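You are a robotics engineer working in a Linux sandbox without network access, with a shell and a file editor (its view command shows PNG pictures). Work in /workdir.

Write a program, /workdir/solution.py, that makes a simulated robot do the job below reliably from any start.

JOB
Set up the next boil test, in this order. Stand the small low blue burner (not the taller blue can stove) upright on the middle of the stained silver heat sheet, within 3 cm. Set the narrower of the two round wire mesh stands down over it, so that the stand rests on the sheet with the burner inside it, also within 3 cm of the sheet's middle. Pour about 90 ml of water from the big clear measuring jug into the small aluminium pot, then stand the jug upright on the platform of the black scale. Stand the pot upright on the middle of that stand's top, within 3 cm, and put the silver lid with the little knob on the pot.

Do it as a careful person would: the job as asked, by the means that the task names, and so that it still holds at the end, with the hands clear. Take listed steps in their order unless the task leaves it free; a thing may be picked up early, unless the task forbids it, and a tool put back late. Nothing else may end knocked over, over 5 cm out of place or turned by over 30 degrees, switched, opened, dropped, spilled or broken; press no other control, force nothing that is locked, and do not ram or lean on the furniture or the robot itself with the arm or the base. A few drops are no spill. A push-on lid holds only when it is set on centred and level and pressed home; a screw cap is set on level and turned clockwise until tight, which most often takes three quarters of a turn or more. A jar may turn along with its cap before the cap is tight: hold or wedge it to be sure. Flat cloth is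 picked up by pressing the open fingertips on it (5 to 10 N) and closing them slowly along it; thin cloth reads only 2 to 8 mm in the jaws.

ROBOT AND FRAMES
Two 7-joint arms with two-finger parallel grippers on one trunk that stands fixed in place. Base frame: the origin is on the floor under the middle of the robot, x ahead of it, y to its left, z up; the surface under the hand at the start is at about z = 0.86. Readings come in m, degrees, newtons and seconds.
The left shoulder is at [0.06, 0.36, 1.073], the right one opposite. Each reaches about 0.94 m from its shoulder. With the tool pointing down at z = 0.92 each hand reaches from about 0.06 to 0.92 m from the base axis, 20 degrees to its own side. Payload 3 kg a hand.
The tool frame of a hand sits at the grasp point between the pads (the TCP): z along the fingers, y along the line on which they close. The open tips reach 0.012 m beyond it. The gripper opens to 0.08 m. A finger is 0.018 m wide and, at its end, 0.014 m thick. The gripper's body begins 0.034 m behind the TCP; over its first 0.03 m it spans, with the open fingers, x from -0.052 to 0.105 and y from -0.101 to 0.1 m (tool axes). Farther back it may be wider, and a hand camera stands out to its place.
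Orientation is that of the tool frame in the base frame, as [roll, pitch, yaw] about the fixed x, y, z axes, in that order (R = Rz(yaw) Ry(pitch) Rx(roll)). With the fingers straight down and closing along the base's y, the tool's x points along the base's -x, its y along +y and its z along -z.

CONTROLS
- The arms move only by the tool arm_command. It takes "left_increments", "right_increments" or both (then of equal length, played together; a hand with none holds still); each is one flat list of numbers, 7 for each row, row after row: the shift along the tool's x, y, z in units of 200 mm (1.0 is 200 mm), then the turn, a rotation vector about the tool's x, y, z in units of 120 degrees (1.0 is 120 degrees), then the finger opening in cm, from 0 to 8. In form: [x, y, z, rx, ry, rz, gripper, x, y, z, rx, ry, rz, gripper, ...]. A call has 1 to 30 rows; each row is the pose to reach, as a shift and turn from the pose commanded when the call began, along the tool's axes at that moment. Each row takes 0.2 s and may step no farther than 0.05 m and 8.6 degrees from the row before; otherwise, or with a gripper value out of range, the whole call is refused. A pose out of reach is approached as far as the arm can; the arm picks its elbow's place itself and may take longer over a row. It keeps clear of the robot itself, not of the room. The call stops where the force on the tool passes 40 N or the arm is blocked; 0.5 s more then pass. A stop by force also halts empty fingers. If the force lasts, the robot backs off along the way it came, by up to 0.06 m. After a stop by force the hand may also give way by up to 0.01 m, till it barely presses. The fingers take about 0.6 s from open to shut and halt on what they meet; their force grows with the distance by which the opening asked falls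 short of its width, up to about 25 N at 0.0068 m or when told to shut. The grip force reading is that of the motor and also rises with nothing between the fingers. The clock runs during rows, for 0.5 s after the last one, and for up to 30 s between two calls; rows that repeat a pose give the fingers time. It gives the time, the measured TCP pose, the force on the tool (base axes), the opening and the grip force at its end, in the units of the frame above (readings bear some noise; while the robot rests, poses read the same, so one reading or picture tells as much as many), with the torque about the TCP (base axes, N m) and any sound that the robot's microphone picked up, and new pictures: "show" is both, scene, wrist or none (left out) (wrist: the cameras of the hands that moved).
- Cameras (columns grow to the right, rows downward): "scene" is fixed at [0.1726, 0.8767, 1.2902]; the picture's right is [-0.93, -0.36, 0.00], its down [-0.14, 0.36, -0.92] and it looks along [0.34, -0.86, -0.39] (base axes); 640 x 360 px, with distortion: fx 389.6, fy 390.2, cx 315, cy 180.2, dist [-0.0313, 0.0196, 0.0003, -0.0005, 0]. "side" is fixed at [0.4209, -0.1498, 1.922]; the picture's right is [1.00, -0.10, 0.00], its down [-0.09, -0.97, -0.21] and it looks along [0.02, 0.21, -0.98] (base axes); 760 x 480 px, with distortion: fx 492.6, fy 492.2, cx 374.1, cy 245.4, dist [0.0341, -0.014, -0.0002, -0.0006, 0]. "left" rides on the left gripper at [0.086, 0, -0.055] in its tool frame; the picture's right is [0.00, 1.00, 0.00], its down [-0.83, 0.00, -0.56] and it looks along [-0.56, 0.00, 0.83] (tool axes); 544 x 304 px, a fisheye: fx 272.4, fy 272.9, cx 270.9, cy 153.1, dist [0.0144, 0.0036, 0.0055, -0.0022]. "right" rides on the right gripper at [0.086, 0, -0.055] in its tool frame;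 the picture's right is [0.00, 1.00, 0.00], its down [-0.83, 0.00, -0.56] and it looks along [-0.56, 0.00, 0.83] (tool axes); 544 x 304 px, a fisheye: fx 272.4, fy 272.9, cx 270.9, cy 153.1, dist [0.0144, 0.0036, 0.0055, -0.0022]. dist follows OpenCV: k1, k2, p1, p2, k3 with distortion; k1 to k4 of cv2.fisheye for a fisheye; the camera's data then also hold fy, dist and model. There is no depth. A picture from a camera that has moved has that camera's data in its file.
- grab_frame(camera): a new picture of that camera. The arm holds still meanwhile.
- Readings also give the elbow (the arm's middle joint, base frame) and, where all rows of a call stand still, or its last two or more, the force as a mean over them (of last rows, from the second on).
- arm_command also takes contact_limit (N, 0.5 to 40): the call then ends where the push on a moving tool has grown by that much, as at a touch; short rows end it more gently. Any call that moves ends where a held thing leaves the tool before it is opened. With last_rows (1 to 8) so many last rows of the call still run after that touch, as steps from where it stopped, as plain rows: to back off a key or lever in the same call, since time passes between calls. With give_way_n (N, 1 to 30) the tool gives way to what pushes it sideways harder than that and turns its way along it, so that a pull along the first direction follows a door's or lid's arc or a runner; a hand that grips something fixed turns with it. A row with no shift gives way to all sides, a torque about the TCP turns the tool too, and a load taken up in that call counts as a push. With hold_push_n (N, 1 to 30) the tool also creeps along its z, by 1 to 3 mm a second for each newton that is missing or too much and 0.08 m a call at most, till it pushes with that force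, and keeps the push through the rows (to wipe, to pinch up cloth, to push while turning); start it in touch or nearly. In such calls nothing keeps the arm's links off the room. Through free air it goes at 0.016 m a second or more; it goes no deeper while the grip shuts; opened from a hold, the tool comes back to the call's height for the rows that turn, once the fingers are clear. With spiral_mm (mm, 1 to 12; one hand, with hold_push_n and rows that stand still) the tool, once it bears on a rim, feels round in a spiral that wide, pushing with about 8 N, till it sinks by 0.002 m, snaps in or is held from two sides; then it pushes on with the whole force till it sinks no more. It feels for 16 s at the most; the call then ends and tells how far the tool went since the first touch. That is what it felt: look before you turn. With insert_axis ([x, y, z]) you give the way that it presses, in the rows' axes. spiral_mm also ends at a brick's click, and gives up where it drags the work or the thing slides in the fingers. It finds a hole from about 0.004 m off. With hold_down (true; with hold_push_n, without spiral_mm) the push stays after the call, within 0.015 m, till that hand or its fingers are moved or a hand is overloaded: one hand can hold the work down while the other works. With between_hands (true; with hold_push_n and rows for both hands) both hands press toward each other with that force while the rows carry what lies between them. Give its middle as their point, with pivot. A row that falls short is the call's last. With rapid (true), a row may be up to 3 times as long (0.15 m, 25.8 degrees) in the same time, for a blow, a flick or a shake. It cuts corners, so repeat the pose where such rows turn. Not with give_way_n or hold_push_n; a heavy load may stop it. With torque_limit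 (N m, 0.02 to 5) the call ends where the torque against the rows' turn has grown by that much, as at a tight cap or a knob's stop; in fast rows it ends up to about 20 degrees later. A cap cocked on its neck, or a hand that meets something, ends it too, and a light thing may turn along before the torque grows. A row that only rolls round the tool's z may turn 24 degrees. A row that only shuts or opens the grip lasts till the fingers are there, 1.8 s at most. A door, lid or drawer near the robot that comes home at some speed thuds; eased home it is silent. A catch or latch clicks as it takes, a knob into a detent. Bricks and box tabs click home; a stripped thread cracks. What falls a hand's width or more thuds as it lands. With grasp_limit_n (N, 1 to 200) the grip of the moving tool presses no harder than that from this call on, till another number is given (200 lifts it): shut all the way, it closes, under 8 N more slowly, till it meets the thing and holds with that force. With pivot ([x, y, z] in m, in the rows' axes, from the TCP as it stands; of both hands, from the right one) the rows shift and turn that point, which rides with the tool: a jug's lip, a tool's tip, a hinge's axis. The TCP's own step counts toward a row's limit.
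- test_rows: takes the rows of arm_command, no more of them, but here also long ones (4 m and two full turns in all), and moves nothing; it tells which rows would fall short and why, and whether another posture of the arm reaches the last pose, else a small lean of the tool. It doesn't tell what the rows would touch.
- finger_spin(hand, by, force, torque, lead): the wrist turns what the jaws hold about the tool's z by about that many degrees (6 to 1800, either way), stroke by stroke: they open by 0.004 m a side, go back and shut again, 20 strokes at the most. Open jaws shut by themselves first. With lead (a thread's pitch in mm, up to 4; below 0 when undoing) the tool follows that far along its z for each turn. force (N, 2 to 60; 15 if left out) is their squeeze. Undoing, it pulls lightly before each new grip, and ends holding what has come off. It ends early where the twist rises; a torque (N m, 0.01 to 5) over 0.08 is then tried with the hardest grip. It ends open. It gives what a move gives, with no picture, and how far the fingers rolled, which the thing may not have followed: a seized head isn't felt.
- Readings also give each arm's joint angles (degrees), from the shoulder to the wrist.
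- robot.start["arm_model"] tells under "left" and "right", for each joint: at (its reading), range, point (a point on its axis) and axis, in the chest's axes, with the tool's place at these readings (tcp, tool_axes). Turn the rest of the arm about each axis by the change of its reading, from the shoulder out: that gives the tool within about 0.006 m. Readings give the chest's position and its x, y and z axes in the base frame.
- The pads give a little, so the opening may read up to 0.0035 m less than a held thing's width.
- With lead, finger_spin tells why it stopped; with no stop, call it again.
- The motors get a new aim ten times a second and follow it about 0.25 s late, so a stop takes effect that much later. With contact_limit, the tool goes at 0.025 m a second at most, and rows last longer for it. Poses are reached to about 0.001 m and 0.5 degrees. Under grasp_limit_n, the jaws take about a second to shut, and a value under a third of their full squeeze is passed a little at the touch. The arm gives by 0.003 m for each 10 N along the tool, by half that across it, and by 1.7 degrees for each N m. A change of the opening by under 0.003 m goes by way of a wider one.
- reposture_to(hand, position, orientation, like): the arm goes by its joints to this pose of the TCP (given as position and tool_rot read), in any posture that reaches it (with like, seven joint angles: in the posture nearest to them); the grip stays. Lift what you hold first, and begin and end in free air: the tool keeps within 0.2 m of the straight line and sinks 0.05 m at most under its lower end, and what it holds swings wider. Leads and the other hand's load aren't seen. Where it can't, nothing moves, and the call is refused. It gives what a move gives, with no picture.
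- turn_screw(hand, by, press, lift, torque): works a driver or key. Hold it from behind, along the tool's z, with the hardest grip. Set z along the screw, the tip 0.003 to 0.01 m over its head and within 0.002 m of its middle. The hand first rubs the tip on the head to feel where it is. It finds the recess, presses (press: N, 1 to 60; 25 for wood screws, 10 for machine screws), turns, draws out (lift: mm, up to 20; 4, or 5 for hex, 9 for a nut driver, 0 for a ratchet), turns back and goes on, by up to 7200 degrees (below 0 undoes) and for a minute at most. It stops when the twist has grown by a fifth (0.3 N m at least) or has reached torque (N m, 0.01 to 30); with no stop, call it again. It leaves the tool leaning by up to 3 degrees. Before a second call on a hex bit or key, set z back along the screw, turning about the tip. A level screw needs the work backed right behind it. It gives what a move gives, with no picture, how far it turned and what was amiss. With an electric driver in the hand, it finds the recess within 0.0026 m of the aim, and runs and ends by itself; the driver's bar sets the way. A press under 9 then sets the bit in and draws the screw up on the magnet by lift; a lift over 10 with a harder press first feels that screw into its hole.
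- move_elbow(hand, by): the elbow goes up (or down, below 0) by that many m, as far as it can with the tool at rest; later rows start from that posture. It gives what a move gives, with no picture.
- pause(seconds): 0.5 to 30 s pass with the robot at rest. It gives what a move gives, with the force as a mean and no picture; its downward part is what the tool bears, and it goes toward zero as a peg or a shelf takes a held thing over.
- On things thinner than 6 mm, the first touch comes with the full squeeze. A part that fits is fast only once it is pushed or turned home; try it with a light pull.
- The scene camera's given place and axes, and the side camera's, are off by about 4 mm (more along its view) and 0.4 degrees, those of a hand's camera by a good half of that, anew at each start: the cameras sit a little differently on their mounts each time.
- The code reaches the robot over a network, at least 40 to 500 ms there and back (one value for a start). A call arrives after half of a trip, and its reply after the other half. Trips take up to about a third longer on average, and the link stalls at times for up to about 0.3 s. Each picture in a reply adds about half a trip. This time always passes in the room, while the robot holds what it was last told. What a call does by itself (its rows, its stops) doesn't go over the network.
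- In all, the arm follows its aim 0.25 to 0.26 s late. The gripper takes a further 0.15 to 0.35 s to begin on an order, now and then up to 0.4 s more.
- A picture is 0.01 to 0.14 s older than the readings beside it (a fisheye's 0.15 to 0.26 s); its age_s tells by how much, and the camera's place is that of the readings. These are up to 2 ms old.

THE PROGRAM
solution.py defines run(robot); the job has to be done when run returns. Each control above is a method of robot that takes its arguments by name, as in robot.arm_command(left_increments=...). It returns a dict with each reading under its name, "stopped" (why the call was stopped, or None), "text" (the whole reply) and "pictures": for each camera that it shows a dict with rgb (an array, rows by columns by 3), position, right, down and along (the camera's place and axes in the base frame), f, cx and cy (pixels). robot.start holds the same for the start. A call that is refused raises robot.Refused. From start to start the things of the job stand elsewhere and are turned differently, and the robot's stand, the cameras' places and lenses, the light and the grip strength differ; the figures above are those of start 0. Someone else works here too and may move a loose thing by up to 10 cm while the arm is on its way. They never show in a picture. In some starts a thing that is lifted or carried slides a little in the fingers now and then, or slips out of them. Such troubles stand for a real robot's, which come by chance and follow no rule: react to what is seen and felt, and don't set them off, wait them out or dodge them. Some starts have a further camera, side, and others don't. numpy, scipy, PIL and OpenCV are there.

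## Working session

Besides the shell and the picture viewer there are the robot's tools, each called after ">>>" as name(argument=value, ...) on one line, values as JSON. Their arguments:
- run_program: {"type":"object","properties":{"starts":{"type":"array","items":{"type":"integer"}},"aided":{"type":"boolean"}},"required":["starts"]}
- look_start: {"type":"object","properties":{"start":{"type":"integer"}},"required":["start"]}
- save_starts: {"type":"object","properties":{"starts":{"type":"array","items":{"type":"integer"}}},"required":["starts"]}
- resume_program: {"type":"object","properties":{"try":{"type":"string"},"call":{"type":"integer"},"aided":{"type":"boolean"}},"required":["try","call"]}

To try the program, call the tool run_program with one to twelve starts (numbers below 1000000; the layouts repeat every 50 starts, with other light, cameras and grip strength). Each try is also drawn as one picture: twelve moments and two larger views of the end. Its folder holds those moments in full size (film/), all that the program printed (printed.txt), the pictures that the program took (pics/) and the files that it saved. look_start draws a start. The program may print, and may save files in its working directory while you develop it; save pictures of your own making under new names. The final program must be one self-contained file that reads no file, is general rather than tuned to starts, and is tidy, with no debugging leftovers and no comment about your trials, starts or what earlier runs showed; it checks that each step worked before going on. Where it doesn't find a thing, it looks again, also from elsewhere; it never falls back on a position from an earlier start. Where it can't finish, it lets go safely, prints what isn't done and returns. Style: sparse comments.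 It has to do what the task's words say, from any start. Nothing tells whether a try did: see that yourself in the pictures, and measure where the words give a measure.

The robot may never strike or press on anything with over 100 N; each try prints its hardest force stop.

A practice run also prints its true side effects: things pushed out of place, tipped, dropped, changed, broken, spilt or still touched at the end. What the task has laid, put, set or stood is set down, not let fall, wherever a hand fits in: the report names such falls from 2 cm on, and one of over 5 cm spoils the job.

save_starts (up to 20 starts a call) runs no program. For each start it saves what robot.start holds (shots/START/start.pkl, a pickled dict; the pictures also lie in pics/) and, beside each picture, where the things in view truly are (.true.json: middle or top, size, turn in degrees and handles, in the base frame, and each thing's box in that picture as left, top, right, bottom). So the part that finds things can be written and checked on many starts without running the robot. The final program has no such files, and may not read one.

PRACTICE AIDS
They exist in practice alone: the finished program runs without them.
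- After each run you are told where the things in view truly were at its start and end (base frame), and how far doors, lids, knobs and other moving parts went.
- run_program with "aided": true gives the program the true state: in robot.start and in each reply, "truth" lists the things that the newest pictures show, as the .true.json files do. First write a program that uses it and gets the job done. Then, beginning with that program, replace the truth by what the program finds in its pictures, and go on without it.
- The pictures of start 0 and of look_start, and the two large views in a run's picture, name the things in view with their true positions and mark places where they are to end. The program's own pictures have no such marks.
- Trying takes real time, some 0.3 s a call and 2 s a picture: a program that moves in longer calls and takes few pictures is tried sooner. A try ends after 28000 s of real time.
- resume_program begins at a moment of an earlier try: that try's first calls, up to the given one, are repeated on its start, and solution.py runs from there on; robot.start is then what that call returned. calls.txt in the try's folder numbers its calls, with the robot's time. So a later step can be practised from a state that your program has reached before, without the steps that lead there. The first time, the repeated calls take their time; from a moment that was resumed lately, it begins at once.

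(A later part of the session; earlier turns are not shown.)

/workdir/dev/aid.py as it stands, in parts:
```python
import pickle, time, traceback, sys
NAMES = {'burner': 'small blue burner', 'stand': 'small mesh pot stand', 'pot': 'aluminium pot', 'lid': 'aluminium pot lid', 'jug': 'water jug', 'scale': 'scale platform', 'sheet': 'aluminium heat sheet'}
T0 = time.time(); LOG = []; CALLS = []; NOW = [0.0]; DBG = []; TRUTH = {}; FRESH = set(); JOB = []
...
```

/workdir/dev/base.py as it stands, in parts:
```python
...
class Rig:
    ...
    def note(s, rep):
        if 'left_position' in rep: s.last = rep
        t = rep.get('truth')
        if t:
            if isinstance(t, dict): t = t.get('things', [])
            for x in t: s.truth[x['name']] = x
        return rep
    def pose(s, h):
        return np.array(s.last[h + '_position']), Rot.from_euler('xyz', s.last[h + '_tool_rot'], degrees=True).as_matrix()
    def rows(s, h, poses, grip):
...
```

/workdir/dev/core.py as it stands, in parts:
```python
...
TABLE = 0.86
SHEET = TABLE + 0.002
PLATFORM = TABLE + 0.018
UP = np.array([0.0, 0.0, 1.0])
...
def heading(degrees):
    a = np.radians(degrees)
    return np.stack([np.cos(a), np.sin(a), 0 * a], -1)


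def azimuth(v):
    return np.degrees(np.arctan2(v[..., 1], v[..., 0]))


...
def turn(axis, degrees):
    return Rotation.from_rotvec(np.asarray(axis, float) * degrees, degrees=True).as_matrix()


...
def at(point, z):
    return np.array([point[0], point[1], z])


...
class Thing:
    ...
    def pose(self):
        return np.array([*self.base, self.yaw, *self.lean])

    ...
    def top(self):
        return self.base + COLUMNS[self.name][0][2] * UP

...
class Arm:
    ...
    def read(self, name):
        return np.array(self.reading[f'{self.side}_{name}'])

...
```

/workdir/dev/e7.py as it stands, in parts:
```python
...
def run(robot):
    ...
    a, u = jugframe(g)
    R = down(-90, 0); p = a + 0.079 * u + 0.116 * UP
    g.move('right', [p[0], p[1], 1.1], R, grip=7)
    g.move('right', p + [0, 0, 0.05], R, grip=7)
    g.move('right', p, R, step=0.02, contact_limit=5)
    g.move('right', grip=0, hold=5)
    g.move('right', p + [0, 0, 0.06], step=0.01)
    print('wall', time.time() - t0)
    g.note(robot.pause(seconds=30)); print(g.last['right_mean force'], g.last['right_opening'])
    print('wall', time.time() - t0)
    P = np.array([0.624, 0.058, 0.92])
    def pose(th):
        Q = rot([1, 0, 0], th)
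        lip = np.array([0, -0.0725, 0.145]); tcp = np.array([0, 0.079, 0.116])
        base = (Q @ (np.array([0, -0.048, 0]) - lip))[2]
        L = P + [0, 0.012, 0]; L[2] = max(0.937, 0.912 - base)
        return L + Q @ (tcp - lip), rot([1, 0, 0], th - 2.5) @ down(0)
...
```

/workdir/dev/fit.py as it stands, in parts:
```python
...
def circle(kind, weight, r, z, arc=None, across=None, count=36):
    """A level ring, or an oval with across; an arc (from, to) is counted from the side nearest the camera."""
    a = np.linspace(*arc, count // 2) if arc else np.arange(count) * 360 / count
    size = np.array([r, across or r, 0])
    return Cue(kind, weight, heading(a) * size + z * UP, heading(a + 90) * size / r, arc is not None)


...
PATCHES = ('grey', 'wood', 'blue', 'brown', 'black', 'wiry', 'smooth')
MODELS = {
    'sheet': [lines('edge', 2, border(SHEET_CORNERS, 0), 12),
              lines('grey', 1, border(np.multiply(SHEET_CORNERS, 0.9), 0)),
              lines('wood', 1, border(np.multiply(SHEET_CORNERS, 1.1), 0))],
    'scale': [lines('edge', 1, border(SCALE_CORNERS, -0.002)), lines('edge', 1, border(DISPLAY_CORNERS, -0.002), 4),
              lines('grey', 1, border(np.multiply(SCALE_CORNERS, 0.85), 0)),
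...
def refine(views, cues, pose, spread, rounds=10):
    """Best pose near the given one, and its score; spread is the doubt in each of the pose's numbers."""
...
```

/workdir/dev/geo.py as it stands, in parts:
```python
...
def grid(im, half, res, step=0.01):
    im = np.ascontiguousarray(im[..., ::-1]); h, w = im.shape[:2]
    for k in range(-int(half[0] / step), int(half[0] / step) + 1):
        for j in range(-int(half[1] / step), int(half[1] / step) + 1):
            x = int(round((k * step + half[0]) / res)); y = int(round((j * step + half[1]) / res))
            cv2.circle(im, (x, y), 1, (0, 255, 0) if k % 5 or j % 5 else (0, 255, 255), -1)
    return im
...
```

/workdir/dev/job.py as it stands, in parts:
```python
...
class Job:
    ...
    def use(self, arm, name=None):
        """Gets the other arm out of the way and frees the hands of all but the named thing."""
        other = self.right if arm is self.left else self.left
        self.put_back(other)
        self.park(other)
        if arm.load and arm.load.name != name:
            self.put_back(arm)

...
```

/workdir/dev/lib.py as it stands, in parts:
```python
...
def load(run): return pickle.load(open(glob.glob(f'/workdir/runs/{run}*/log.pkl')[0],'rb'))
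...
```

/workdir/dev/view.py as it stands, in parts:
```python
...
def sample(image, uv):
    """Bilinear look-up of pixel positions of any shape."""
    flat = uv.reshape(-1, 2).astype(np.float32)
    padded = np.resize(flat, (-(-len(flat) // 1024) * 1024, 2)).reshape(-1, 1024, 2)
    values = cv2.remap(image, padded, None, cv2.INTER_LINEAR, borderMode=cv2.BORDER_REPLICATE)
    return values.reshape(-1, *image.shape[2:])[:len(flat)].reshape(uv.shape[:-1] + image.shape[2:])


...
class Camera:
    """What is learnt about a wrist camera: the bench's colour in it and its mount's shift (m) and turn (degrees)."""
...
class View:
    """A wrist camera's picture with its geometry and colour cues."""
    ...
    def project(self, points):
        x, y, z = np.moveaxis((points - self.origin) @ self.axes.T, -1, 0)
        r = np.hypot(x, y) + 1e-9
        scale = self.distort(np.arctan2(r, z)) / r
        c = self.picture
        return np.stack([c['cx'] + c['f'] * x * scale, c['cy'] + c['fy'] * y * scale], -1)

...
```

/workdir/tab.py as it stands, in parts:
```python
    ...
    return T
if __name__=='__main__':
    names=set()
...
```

```bash
cd /workdir; cut -c1-150 runs/014_start1/dbg.txt | grep -v "pic " | sed -n '20,120p' | grep -v "^ "; cat > dev/ls.py <<'E'
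import sys,pickle,glob
L,_=pickle.load(open(glob.glob('/workdir/runs/'+sys.argv[1]+'/log.pkl')[0],'rb'))
print(' | '.join(f"{i} {l['tag'].replace('<g','')} {l['cam'][0]} {l.get('t',0):.0f}" for i,l in enumerate(L)))
E
python3 dev/ls.py 014_start1
```

```text
50/92   fit lid 0.71 shift [0.3 0.4 0. ] err [-0.6 -0.2  0.5] tilt 0 
50/92 == move_aside pot
79/120    MOVED aluminium pot [0.761, 0.113, 0.891] -> [0.723, 0.151, 0.891] -87.0 0
79/120   fit pot 0.74 shift [-38.3  37.8   0. ] err [-0.9 -0.1  0.3] -2d tilt 0 
79/120   seek pot
79/121   fit pot 0.75 shift [-0.4 -0.3  0. ] err [-1.1 -0.2  0.3] -2d tilt 0 
79/121   fit stand 0.49 shift [ 0.2 -0.2  0. ] err [-0.2  0.3  0.3] -2d tilt 0 
79/121 SETBACK the pot has moved
84/126 == move_aside pot
87/132   fit pot 0.65 shift [ 0.1 -0.1  0. ] err [-1.1 -0.4  0.3] -2d tilt 0 
91/139   fit pot 0.55 shift [ 0.3 -0.1  0. ] err [-0.8 -0.5  0.3] -2d tilt 0 
103/151 fingers 0 0.0625 None
106/158   fit pot 0.67 shift [-1.4  0.6  0.2] err [-1.3 -1.3  0.8] -2d tilt 0 
106/158   fit pot 0.69 shift [-0.8 -1.5 -0.6] err [-2.1 -2.8  0.3] -2d tilt 0 [-1.5  1. ]
106/158 set_down pot [644.3 -56.  860. ] 0
112/167   fit pot 0.65 shift [0.4 0.3 0.2] err [-1.7 -1.2  0.6] -2d tilt 0 
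112/168   fit pot 0.67 shift [-0.9 -1.6  0.5] err [-2.6 -2.8  1.1] -2d tilt 0 [-1.5  0.2]
124/182 fingers 0.08 0.08 None
128/189   fit stand 0.33 shift [-0.2  1.3  0. ] err [-0.4  1.6  0.3] 3d tilt 0 
128/189   fit pot 0.77 shift [0.5 0.7 0. ] err [-1.   0.2  0.3] -2d tilt 0 
128/189 == place_burner
136/203   fit burner 0.79 shift [ 0.6 -0.3  0. ] err [-0.3 -0.   0. ] tilt 0 
136/203   fit lid 0.78 shift [0.7 1.6 0. ] err [0.1 1.4 0.5] tilt 0 
142/213   fit burner 0.79 shift [0.  0.2 0. ] err [-0.2  0.1  0. ] tilt 0 
151/229 fingers 0 0.0466 None
154/240   fit burner 0.72 shift [ 1.7 -0.1 -0.9] err [ 1.3  0.2 -1. ] tilt 0 
154/241   fit burner 0.73 shift [-1.   0.5  0.1] err [ 0.3  0.7 -0.9] tilt 0 [ 0.7 -1.5]
165/264 set_down burner [737.2 178.2 862. ] 5
169/273   fit burner 0.72 shift [-0.6  0.1  0.4] err [ 0.4 -0.2 -1.2] tilt 0 
169/274   fit burner 0.73 shift [-0.4 -0.3  0.2] err [-0.  -0.5 -1. ] tilt 0 [-1.  -0.1]
181/294 fingers 0.06 0.0604 None
185/301   fit burner 0.72 shift [-1.9 -0.6  0. ] err [-1.7  0.6  0. ] tilt 0 
185/301 == place_stand
190/310   fit stand 0.55 shift [ 0. -1.  0.] err [-0.4  0.6  0.3] -2d tilt 0 
190/310   fit pot 0.48 shift [-0.1 -1.4  0. ] err [-1.2 -1.2  0.3] -2d tilt 0 
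190/310   seek pot
190/311   fit pot 0.50 shift [ 0.2 -3.3  0. ] err [-62.2   3.3   0.3] -2d tilt 0 
190/311   fit burner 0.79 shift [1.  0.9 0. ] err [-0.7  1.5  0. ] tilt 0 
195/320   fit stand 0.57 shift [0.  0.3 0. ] err [-0.3  0.9  0.3] -2d tilt 0 
195/320   fit burner 0.79 shift [-0.1 -1.1  0. ] err [-0.8  0.4  0. ] tilt 0 
208/340 fingers 0 0.0547 None
211/350   fit stand 0.65 shift [-0.2 -0.6 -0.4] err [-0.6  0.4 -0.1] -2d tilt 0 
211/350   fit stand 0.65 shift [0. 0. 0.] err [-0.6  0.4 -0.1] -2d tilt 0 [0. 0.]
219/366   fit burner 0.76 shift [-1.   0.7  0. ] err [-1.9  1.1  0. ] tilt 0 
219/366 set_down stand [735.1 178.1 862. ] -64
224/375   fit stand 0.55 shift [-0.3 -0.3 -4.4] err [-0.9  0.1  0.8] -1d tilt 0 
224/376   fit stand 0.56 shift [ 0.3 -0.5 -0.4] err [-0.6 -0.4  0.4] -0d tilt 0 [ 1. -1.]
236/398 fingers 0.07 0.0701 None
240/405   fit stand 0.43 shift [ 0.1 -0.   0. ] err [-0.8  0.1  0.3] -2d tilt 0 
240/405 == pour
251/416   fit jug 0.68 shift [ 0.4 -0.3  0. ] err [-0.3  0.1  0.3] 0d tilt 0 
251/416   fit pot 0.68 shift [0.  0.9 0. ] err [-1.   1.1  0.3] -2d tilt 0 
260/426   fit jug 0.64 shift [-0.1  0.6  0. ] err [-0.4  0.7  0.3] 0d tilt 0 
260/426   fit pot 0.63 shift [0.5 0.4 0. ] err [-0.5  1.5  0.3] -2d tilt 0 
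272/437 fingers 0 0.0485 None
275/444   fit jug 0.57 shift [ 1.1  3.  -2.4] err [-0.8  0.4 -0.1] -0d tilt 1 
275/444   fit jug 0.60 shift [ 0.7  0.7 -0.5] err [-0.1  1.1 -0.6] -0d tilt 1 [ 0.7 -0.6]
280/453   fit jug 0.50 shift [ 1.1  1.  -0.8] err [-0.   1.  -0.7] 0d tilt 2 
280/454   fit jug 0.51 shift [-1.6  0.1 -1. ] err [-1.6  1.  -1.7] 0d tilt 2 [-0.9  1.1]
283/459   fit pot 0.74 shift [-0.8 -0.9  0. ] err [-1.2  0.6  0.3] -2d tilt 0 
314/505 weigh 30 4.54
314/505 tip [-82.4   7.7  61.2] water 0.0 onset 59.5
340/658 == pour
344/668   fit jug 0.47 shift [  2.5  -2.7 -14.6] err [  3.   -1.6 -13.9] -0d tilt 2 
344/668   fit jug 0.50 shift [-1.2  0.9  2.4] err [  1.8  -0.7 -11.6] -0d tilt 2 [1.1 4.7]
346/677   fit pot 0.74 shift [0.1 0.1 0. ] err [-1.1  0.7  0.3] -2d tilt 0 
378/732 weigh 30 3.9
378/732 tip [-82.4   7.5  62.3] water 65.2 onset 58.06
404/835 == pour
408/844   fit jug 0.48 shift [-0.7  4.2 -6. ] err [  1.3   1.5 -16.3] -2d tilt 4 
408/844   fit jug 0.50 shift [-0.5  1.6  1.7] err [  0.7   3.1 -14.5] -2d tilt 4 [ 2.1 -1.2]
410/850   fit pot 0.72 shift [-0.2  0.   0. ] err [-1.3  0.7  0.3] -2d tilt 0 
442/887 weigh 30 3.66
442/887 == place_jug
442/887 set_down jug [ 561.5 -269.8  878. ] 5
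446/897   fit jug 0.46 shift [-1.2  2.1  3.1] err [  0.2   2.9 -13. ] -3d tilt 3 
446/897   fit jug 0.49 shift [-2.1 -0.1  0.9] err [ -2.    2.8 -12.1] -3d tilt 3 [4.3 5.3]
459/918   fit jug 0.44 shift [-1.4 -0.1  1.9] err [ -0.9   3.5 -10.7] -3d tilt 4 
459/918   fit jug 0.50 shift [ 1.2 -1.2 -3.8] err [  0.3   2.3 -14.5] -3d tilt 4 [1.  0.9]
471/938 fingers 0.072 0.0718 None
475/946    MOVED water jug [0.559, -0.259, 0.978] -> [0.561, -0.255, 0.95] 98.0 0
475/946   fit pot 0.72 shift [-0.2  0.6  0. ] err [-1.5  1.3  0.3] -2d tilt 0 
475/946   fit jug 0.43 shift [0.3 1.  0. ] err [-1.2  0.6  0.3] -3d tilt 0 
475/946   seek jug
475/947   fit jug 0.47 shift [-0.6 -0.2  0. ] err [  2.3  -3.5 -17.7] -3d tilt 0 
475/947 SETBACK the jug is not where it was
480/953 == search jug
489/968   seek jug
489/970   fit jug 0.44 shift [ 4.1 -0.4  0. ] err [  3.6   1.6 -17.7] -98d tilt 0 
497/980   seek jug
497/982   fit jug 0.45 shift [ 1.2 -0.5  0. ] err [  9.   -1.5 -17.7] -98d tilt 0 
503/989   seek jug
503/991   fit jug 0.44 shift [-3.7 -3.1  0. ] err [  3.8  -4.2 -17.7] -98d tilt 0 
510/998   seek jug
510/1000   fit jug 0.43 shift [ 0.3 -0.1  0. ] err [  3.6  -3.9 -17.7] -98d tilt 0 
516/1007   seek jug
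516/1009   fit jug 0.46 shift [5.4 2.9 0. ] err [  6.5   5.1 -17.7] -98d tilt 0 
516/1009 Traceback (most recent call last):
0 enexpr><survey l 6 | 1 enexpr><survey l 6 | 2 enexpr><survey r 8 | 3 enexpr><survey r 8 | 4 survey<work r 29 | 5 survey<work r 35 | 6 survey<work l 44 | 7 survey<work l 50 | 8 look<hold<move_aside l 79 | 9 look<hold<move_aside l 87 | 10 look<hold<move_aside l 91 | 11 regard_load<hold<move_aside l 106 | 12 regard_load<set_down l 112 | 13 look<set_down l 128 | 14 look<hold<place_burner l 136 | 15 look<hold<place_burner l 142 | 16 regard_load<hold<place_burner l 154 | 17 look<place_burner l 165 | 18 regard_load<set_down l 169 | 19 look<set_down l 185 | 20 look<hold<place_stand l 190 | 21 look<hold<place_stand l 195 | 22 regard_load<hold<place_stand l 211 | 23 look<peek<place_stand l 219 | 24 regard_load<set_down l 224 | 25 look<set_down l 240 | 26 look<hold<pour r 251 | 27 look<hold<pour r 260 | 28 regard_load<hold<pour r 275 | 29 regard_load<pour r 280 | 30 look<pour r 283 | 31 regard_load<pour r 344 | 32 look<pour r 346 | 33 regard_load<pour r 408 | 34 look<pour r 410 | 35 regard_load<set_down r 446 | 36 regard_load<set_down r 459 | 37 look<set_down r 475 | 38 search<work r 484 | 39 search<work r 489 | 40 search<work r 497 | 41 search<work r 503 | 42 search<work r 510 | 43 search<work r 516
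```

```bash
cd /workdir/dev; cat > lib.py <<'E'
import sys, pickle, glob, os
_D='/workdir/dev/'
for _f in ('core.py','view.py','fit.py','eyes.py','job.py'):
    exec(compile(open(_D+_f).read(),_f,'exec'))
from mont import mont
def load(run):
    L,C=pickle.load(open(glob.glob(f'/workdir/runs/{run}/log.pkl')[0],'rb'))
    cams={}
    for s,(m,w) in C.items():
        c=Camera.__new__(Camera); c.mount=m; c.wood=w; cams[s]=c
    for l in L: l['camera']=cams[l['cam']]
    return L
def mk(l):
    s=l['state']; h=l['cam']
    tool=(np.array(s[h+'_position']),Rotation.from_euler('xyz',s[h+'_tool_rot'],degrees=True).as_matrix())
    return View(l['pic'],l['camera'],tool,s[h+'_opening'])
def zoom(v,centre,half_px=80,k=4,curves=(),img=None,txt=''):
    c=v.project(np.asarray(centre)); x0=int(c[0]-half_px); y0=int(c[1]-half_px)
    M=np.array([[k,0,-k*x0],[0,k,-k*y0]],float)
    im=cv2.warpAffine(v.picture['rgb'][...,::-1].copy() if img is None else img,M,(int(2*half_px*k),int(2*half_px*k)),flags=cv2.INTER_CUBIC)
    cols=[(0,255,0),(0,0,255),(255,255,0),(0,255,255),(255,0,255),(255,128,0)]
    for i,P in enumerate(curves):
        for p in (v.project(P)-[x0,y0])*k: cv2.circle(im,(int(round(p[0])),int(round(p[1]))),1,cols[i%6],-1)
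    cv2.putText(im,txt,(3,12),0,0.45,(0,255,255))
    return im
NAMES = {'burner': 'small blue burner', 'stand': 'small mesh pot stand', 'pot': 'aluminium pot', 'lid': 'aluminium pot lid', 'jug': 'water jug', 'scale': 'scale platform','sheet':'aluminium heat sheet'}
def true_pose(T,name):
    t=T[NAMES[name]]
    if name=='scale': return np.array([*t['top'],t['yaw']+90,0,0])
    if name=='sheet': return np.array([t['centre'][0]+0.001,t['centre'][1]+0.0055,SHEET,t['yaw']+90,0,0])
    hh={'burner':0.011,'lid':0.0105,'pot':0.0293,'stand':0.0183,'jug':0.0723}[name]
    b=at(t['centre'],t['centre'][2]-hh); yaw=t['yaw']
    for z in (TABLE,SHEET,PLATFORM):
        if abs(b[2]-z)<0.0009: b[2]=z
    if name=='jug': b=b-0.0145*heading(yaw)
    if name=='pot': b=b-0.0051*heading(yaw+90)-0.0018*heading(yaw); yaw+=125
    return np.array([*b,yaw,0,0])
def model_pts(v,cues,pose):
    out=[]
    lean=turn([pose[4],pose[5],0],1)
    for c in cues:
        if c.kind in PATCHES: continue
        yaw=azimuth(lean.T@(v.origin-pose[:3])) if c.facing else pose[3]
        out.append(pose[:3]+c.points@(lean@turn(UP,yaw)).T)
    return out
def bgr(l): return l['pic']['rgb'][...,::-1].copy()
np.set_printoptions(precision=2,suppress=True,linewidth=200)
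E
cat > mont.py <<'E'
import sys,pickle,cv2,glob,numpy as np
def mont(ims,cols,out='/workdir/m.png',scale=1):
    h=max(i.shape[0] for i in ims); w=max(i.shape[1] for i in ims)
    ims=[cv2.copyMakeBorder(i,0,h-i.shape[0],0,w-i.shape[1],0) for i in ims]
    while len(ims)%cols: ims.append(np.zeros_like(ims[0]))
    m=np.vstack([np.hstack(ims[i:i+cols]) for i in range(0,len(ims),cols)])
    if scale!=1: m=cv2.resize(m,None,fx=scale,fy=scale,interpolation=cv2.INTER_CUBIC if scale>1 else cv2.INTER_AREA)
    cv2.imwrite(out,m)
if __name__=='__main__':
    L,_=pickle.load(open(glob.glob('/workdir/runs/'+sys.argv[1]+'/log.pkl')[0],'rb'))
    idx=eval(sys.argv[2]); cols=int(sys.argv[3]); sc=float(sys.argv[4]) if len(sys.argv)>4 else 1
    ims=[]
    for i in idx:
        if i>=len(L): break
        im=L[i]['pic']['rgb'][...,::-1].copy(); cv2.putText(im,f"{i} {L[i]['tag']}",(3,12),0,0.4,(0,255,255),1); ims.append(im)
    mont(ims,cols,'/workdir/m.png',sc)
E
cat > w1.py <<'E'
from lib import *
ims=[];top=[]
for r in ('014_start1','014_start0'):
    L=load(r)
    for i,l in enumerate(L):
        if l['tag'].startswith('look<pour'):
            v=mk(l); p=true_pose(l['truth'],'pot'); ims.append(zoom(v,p[:3]+0.045*UP,52,3,txt=f'{r} {i}'))
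    top.append(bgr([l for l in L if l['tag'].startswith('look<pour')][-1]))
mont(ims,5,'/tmp/a.png'); mont(top,2,'/tmp/b.png',1.2)
mont([cv2.imread('/tmp/b.png'),cv2.imread('/tmp/a.png')],1)
E
python3 w1.py
```

```text
(no output)
```

View /workdir/m.png

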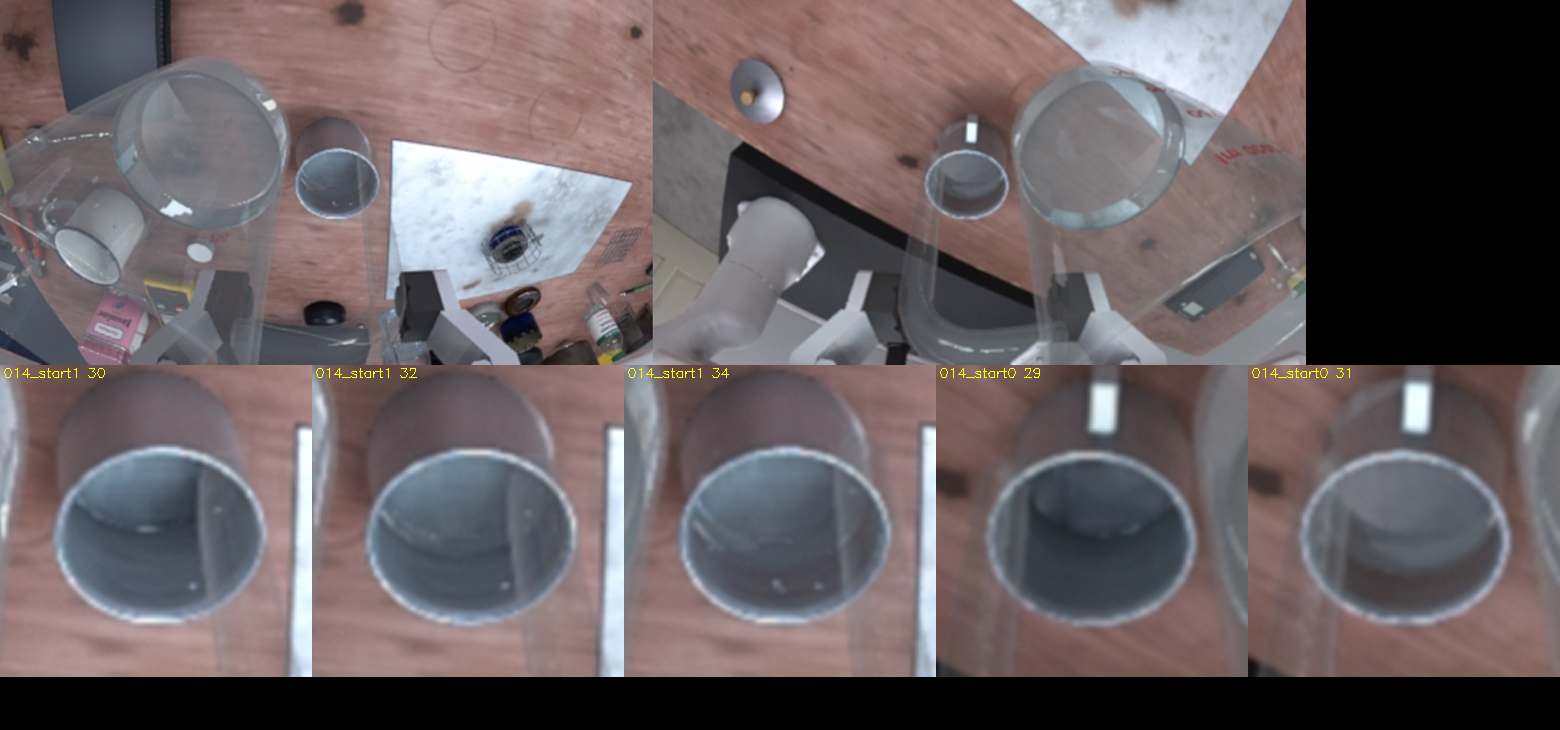

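```bash
cd /workdir/dev; cat > w2.py <<'E'
from lib import *
import matplotlib; matplotlib.use('Agg'); import matplotlib.pyplot as plt
runs=sys.argv[1:]
fig,ax=plt.subplots(len(runs),4,figsize=(16,3.2*len(runs)),squeeze=False)
H=np.arange(0.002,0.056,0.00025)
def wall(v,p):
    a=azimuth(p[:3]-v.origin)+np.arange(-55,55,2.0)
    P=p[:3]+0.0312*heading(a)[None]+H[:,None,None]*UP
    return sample(v.picture['rgb'].astype(np.float32),v.project(P))
for k,r in enumerate(runs):
    L=load(r); ref=None; ims=[]
    for i,l in enumerate(L):
        if l['tag'].startswith('look<pour'):
            v=mk(l); p,s=refine([v],MODELS['pot'],true_pose(l['truth'],'pot'),[.001,.001,0,0,0,0])
            w=wall(v,p); ref=w if ref is None else ref; ims.append(w[::-1]/160)
            for c in range(3): ax[k,c].plot(H*1000,np.median((w-ref)[...,c],1) if w is not ref else np.median(w[...,c],1)-np.median(w[...,c]),label=str(i))
    ax[k,3].imshow(np.clip(np.hstack(ims),0,1),aspect='auto',extent=(0,3,2,56)); ax[k,0].legend(); ax[k,0].set_title(r)
    for c in range(3): ax[k,c].grid()
plt.tight_layout(); plt.savefig('/workdir/m.png',dpi=85)
E
python3 w2.py 014_start1 014_start0
```

```text
Traceback (most recent call last):
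  File "/workdir/dev/w2.py", line 2, in <module>
    import matplotlib; matplotlib.use('Agg'); import matplotlib.pyplot as plt
    ^^^^^^^^^^^^^^^^^
ModuleNotFoundError: No module named 'matplotlib'
```

View /workdir/m.png

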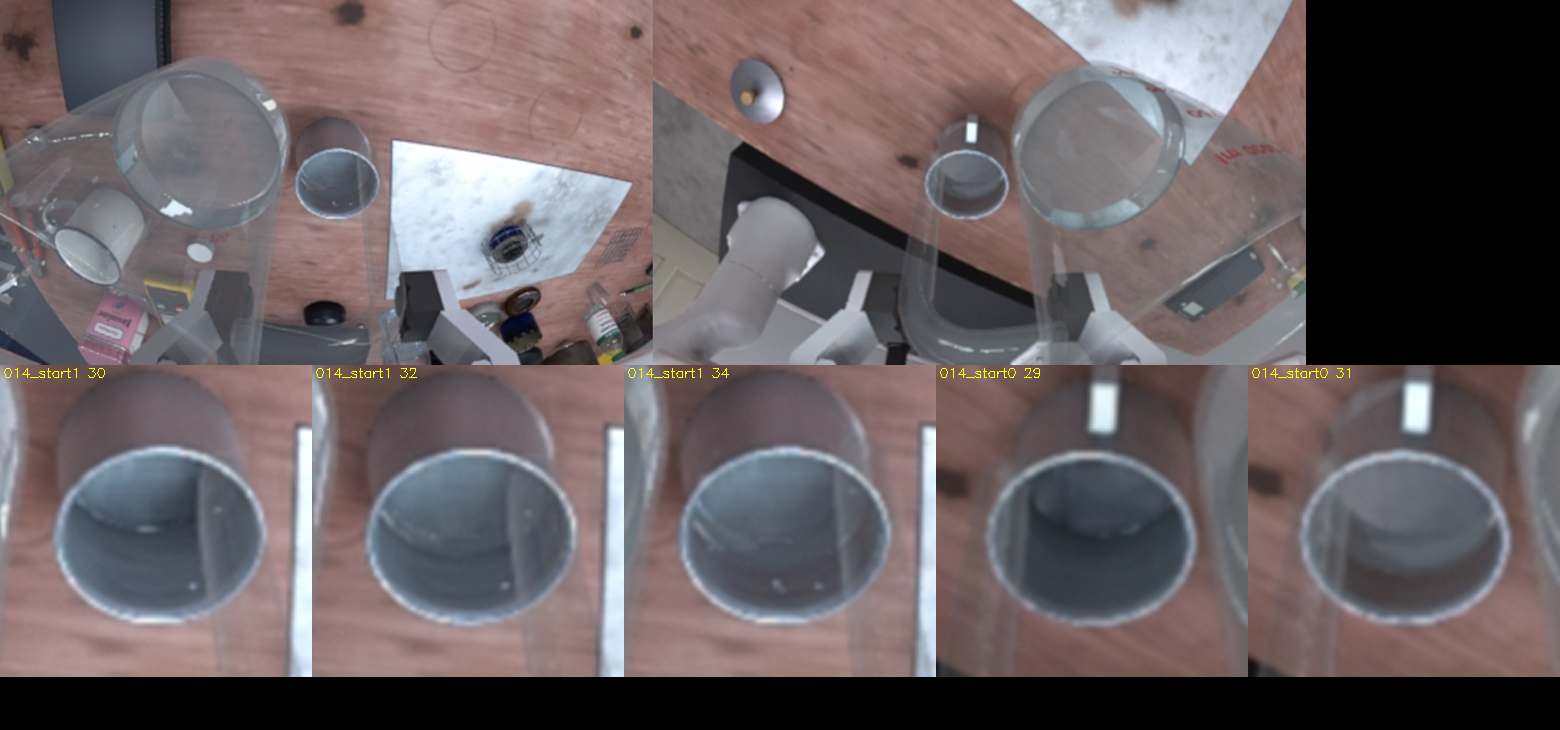

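```bash
cd /workdir/dev; cat > w2.py <<'E'
from lib import *
runs=sys.argv[1:]
H=np.arange(0.002,0.056,0.00025)
def wall(v,p):
    a=azimuth(p[:3]-v.origin)+np.arange(-55,55,2.0)
    P=p[:3]+0.0312*heading(a)[None]+H[:,None,None]*UP
    return sample(v.picture['rgb'].astype(np.float32),v.project(P))
out=[]
for k,r in enumerate(runs):
    L=load(r); ref=None
    for i,l in enumerate(L):
        if l['tag'].startswith('look<pour'):
            v=mk(l); p,s=refine([v],MODELS['pot'],true_pose(l['truth'],'pot'),[.001,.001,0,0,0,0])
            w=wall(v,p)
            if ref is None: ref=w; continue
            im=np.full((len(H),130,3),255,np.uint8)
            for h in range(5,56,5):
                y=len(H)-1-int((h/1000-0.002)/0.00025); im[y]=200; cv2.putText(im,str(h),(0,y),0,0.3,(0,0,0))
            im[:,30]=150
            for c,col in enumerate(((0,0,255),(0,160,0),(255,0,0))):
                d=np.median((w-ref)[...,c],1); cv2.polylines(im,[np.stack([30+3*d,len(H)-1-np.arange(len(H))],1).astype(np.int32)],False,col)
            cv2.putText(im,f'{r[4:]} {i}',(35,10),0,0.35,(0,0,0))
            out.append(np.hstack([np.clip(w[::-1,:,::-1]*1.6,0,255).astype(np.uint8),np.clip(100+4*(w-ref)[::-1,:,::-1],0,255).astype(np.uint8),im]))
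mont(out,4,scale=1.6)
E
python3 w2.py 014_start1 014_start0
```

```text
(no output)
```

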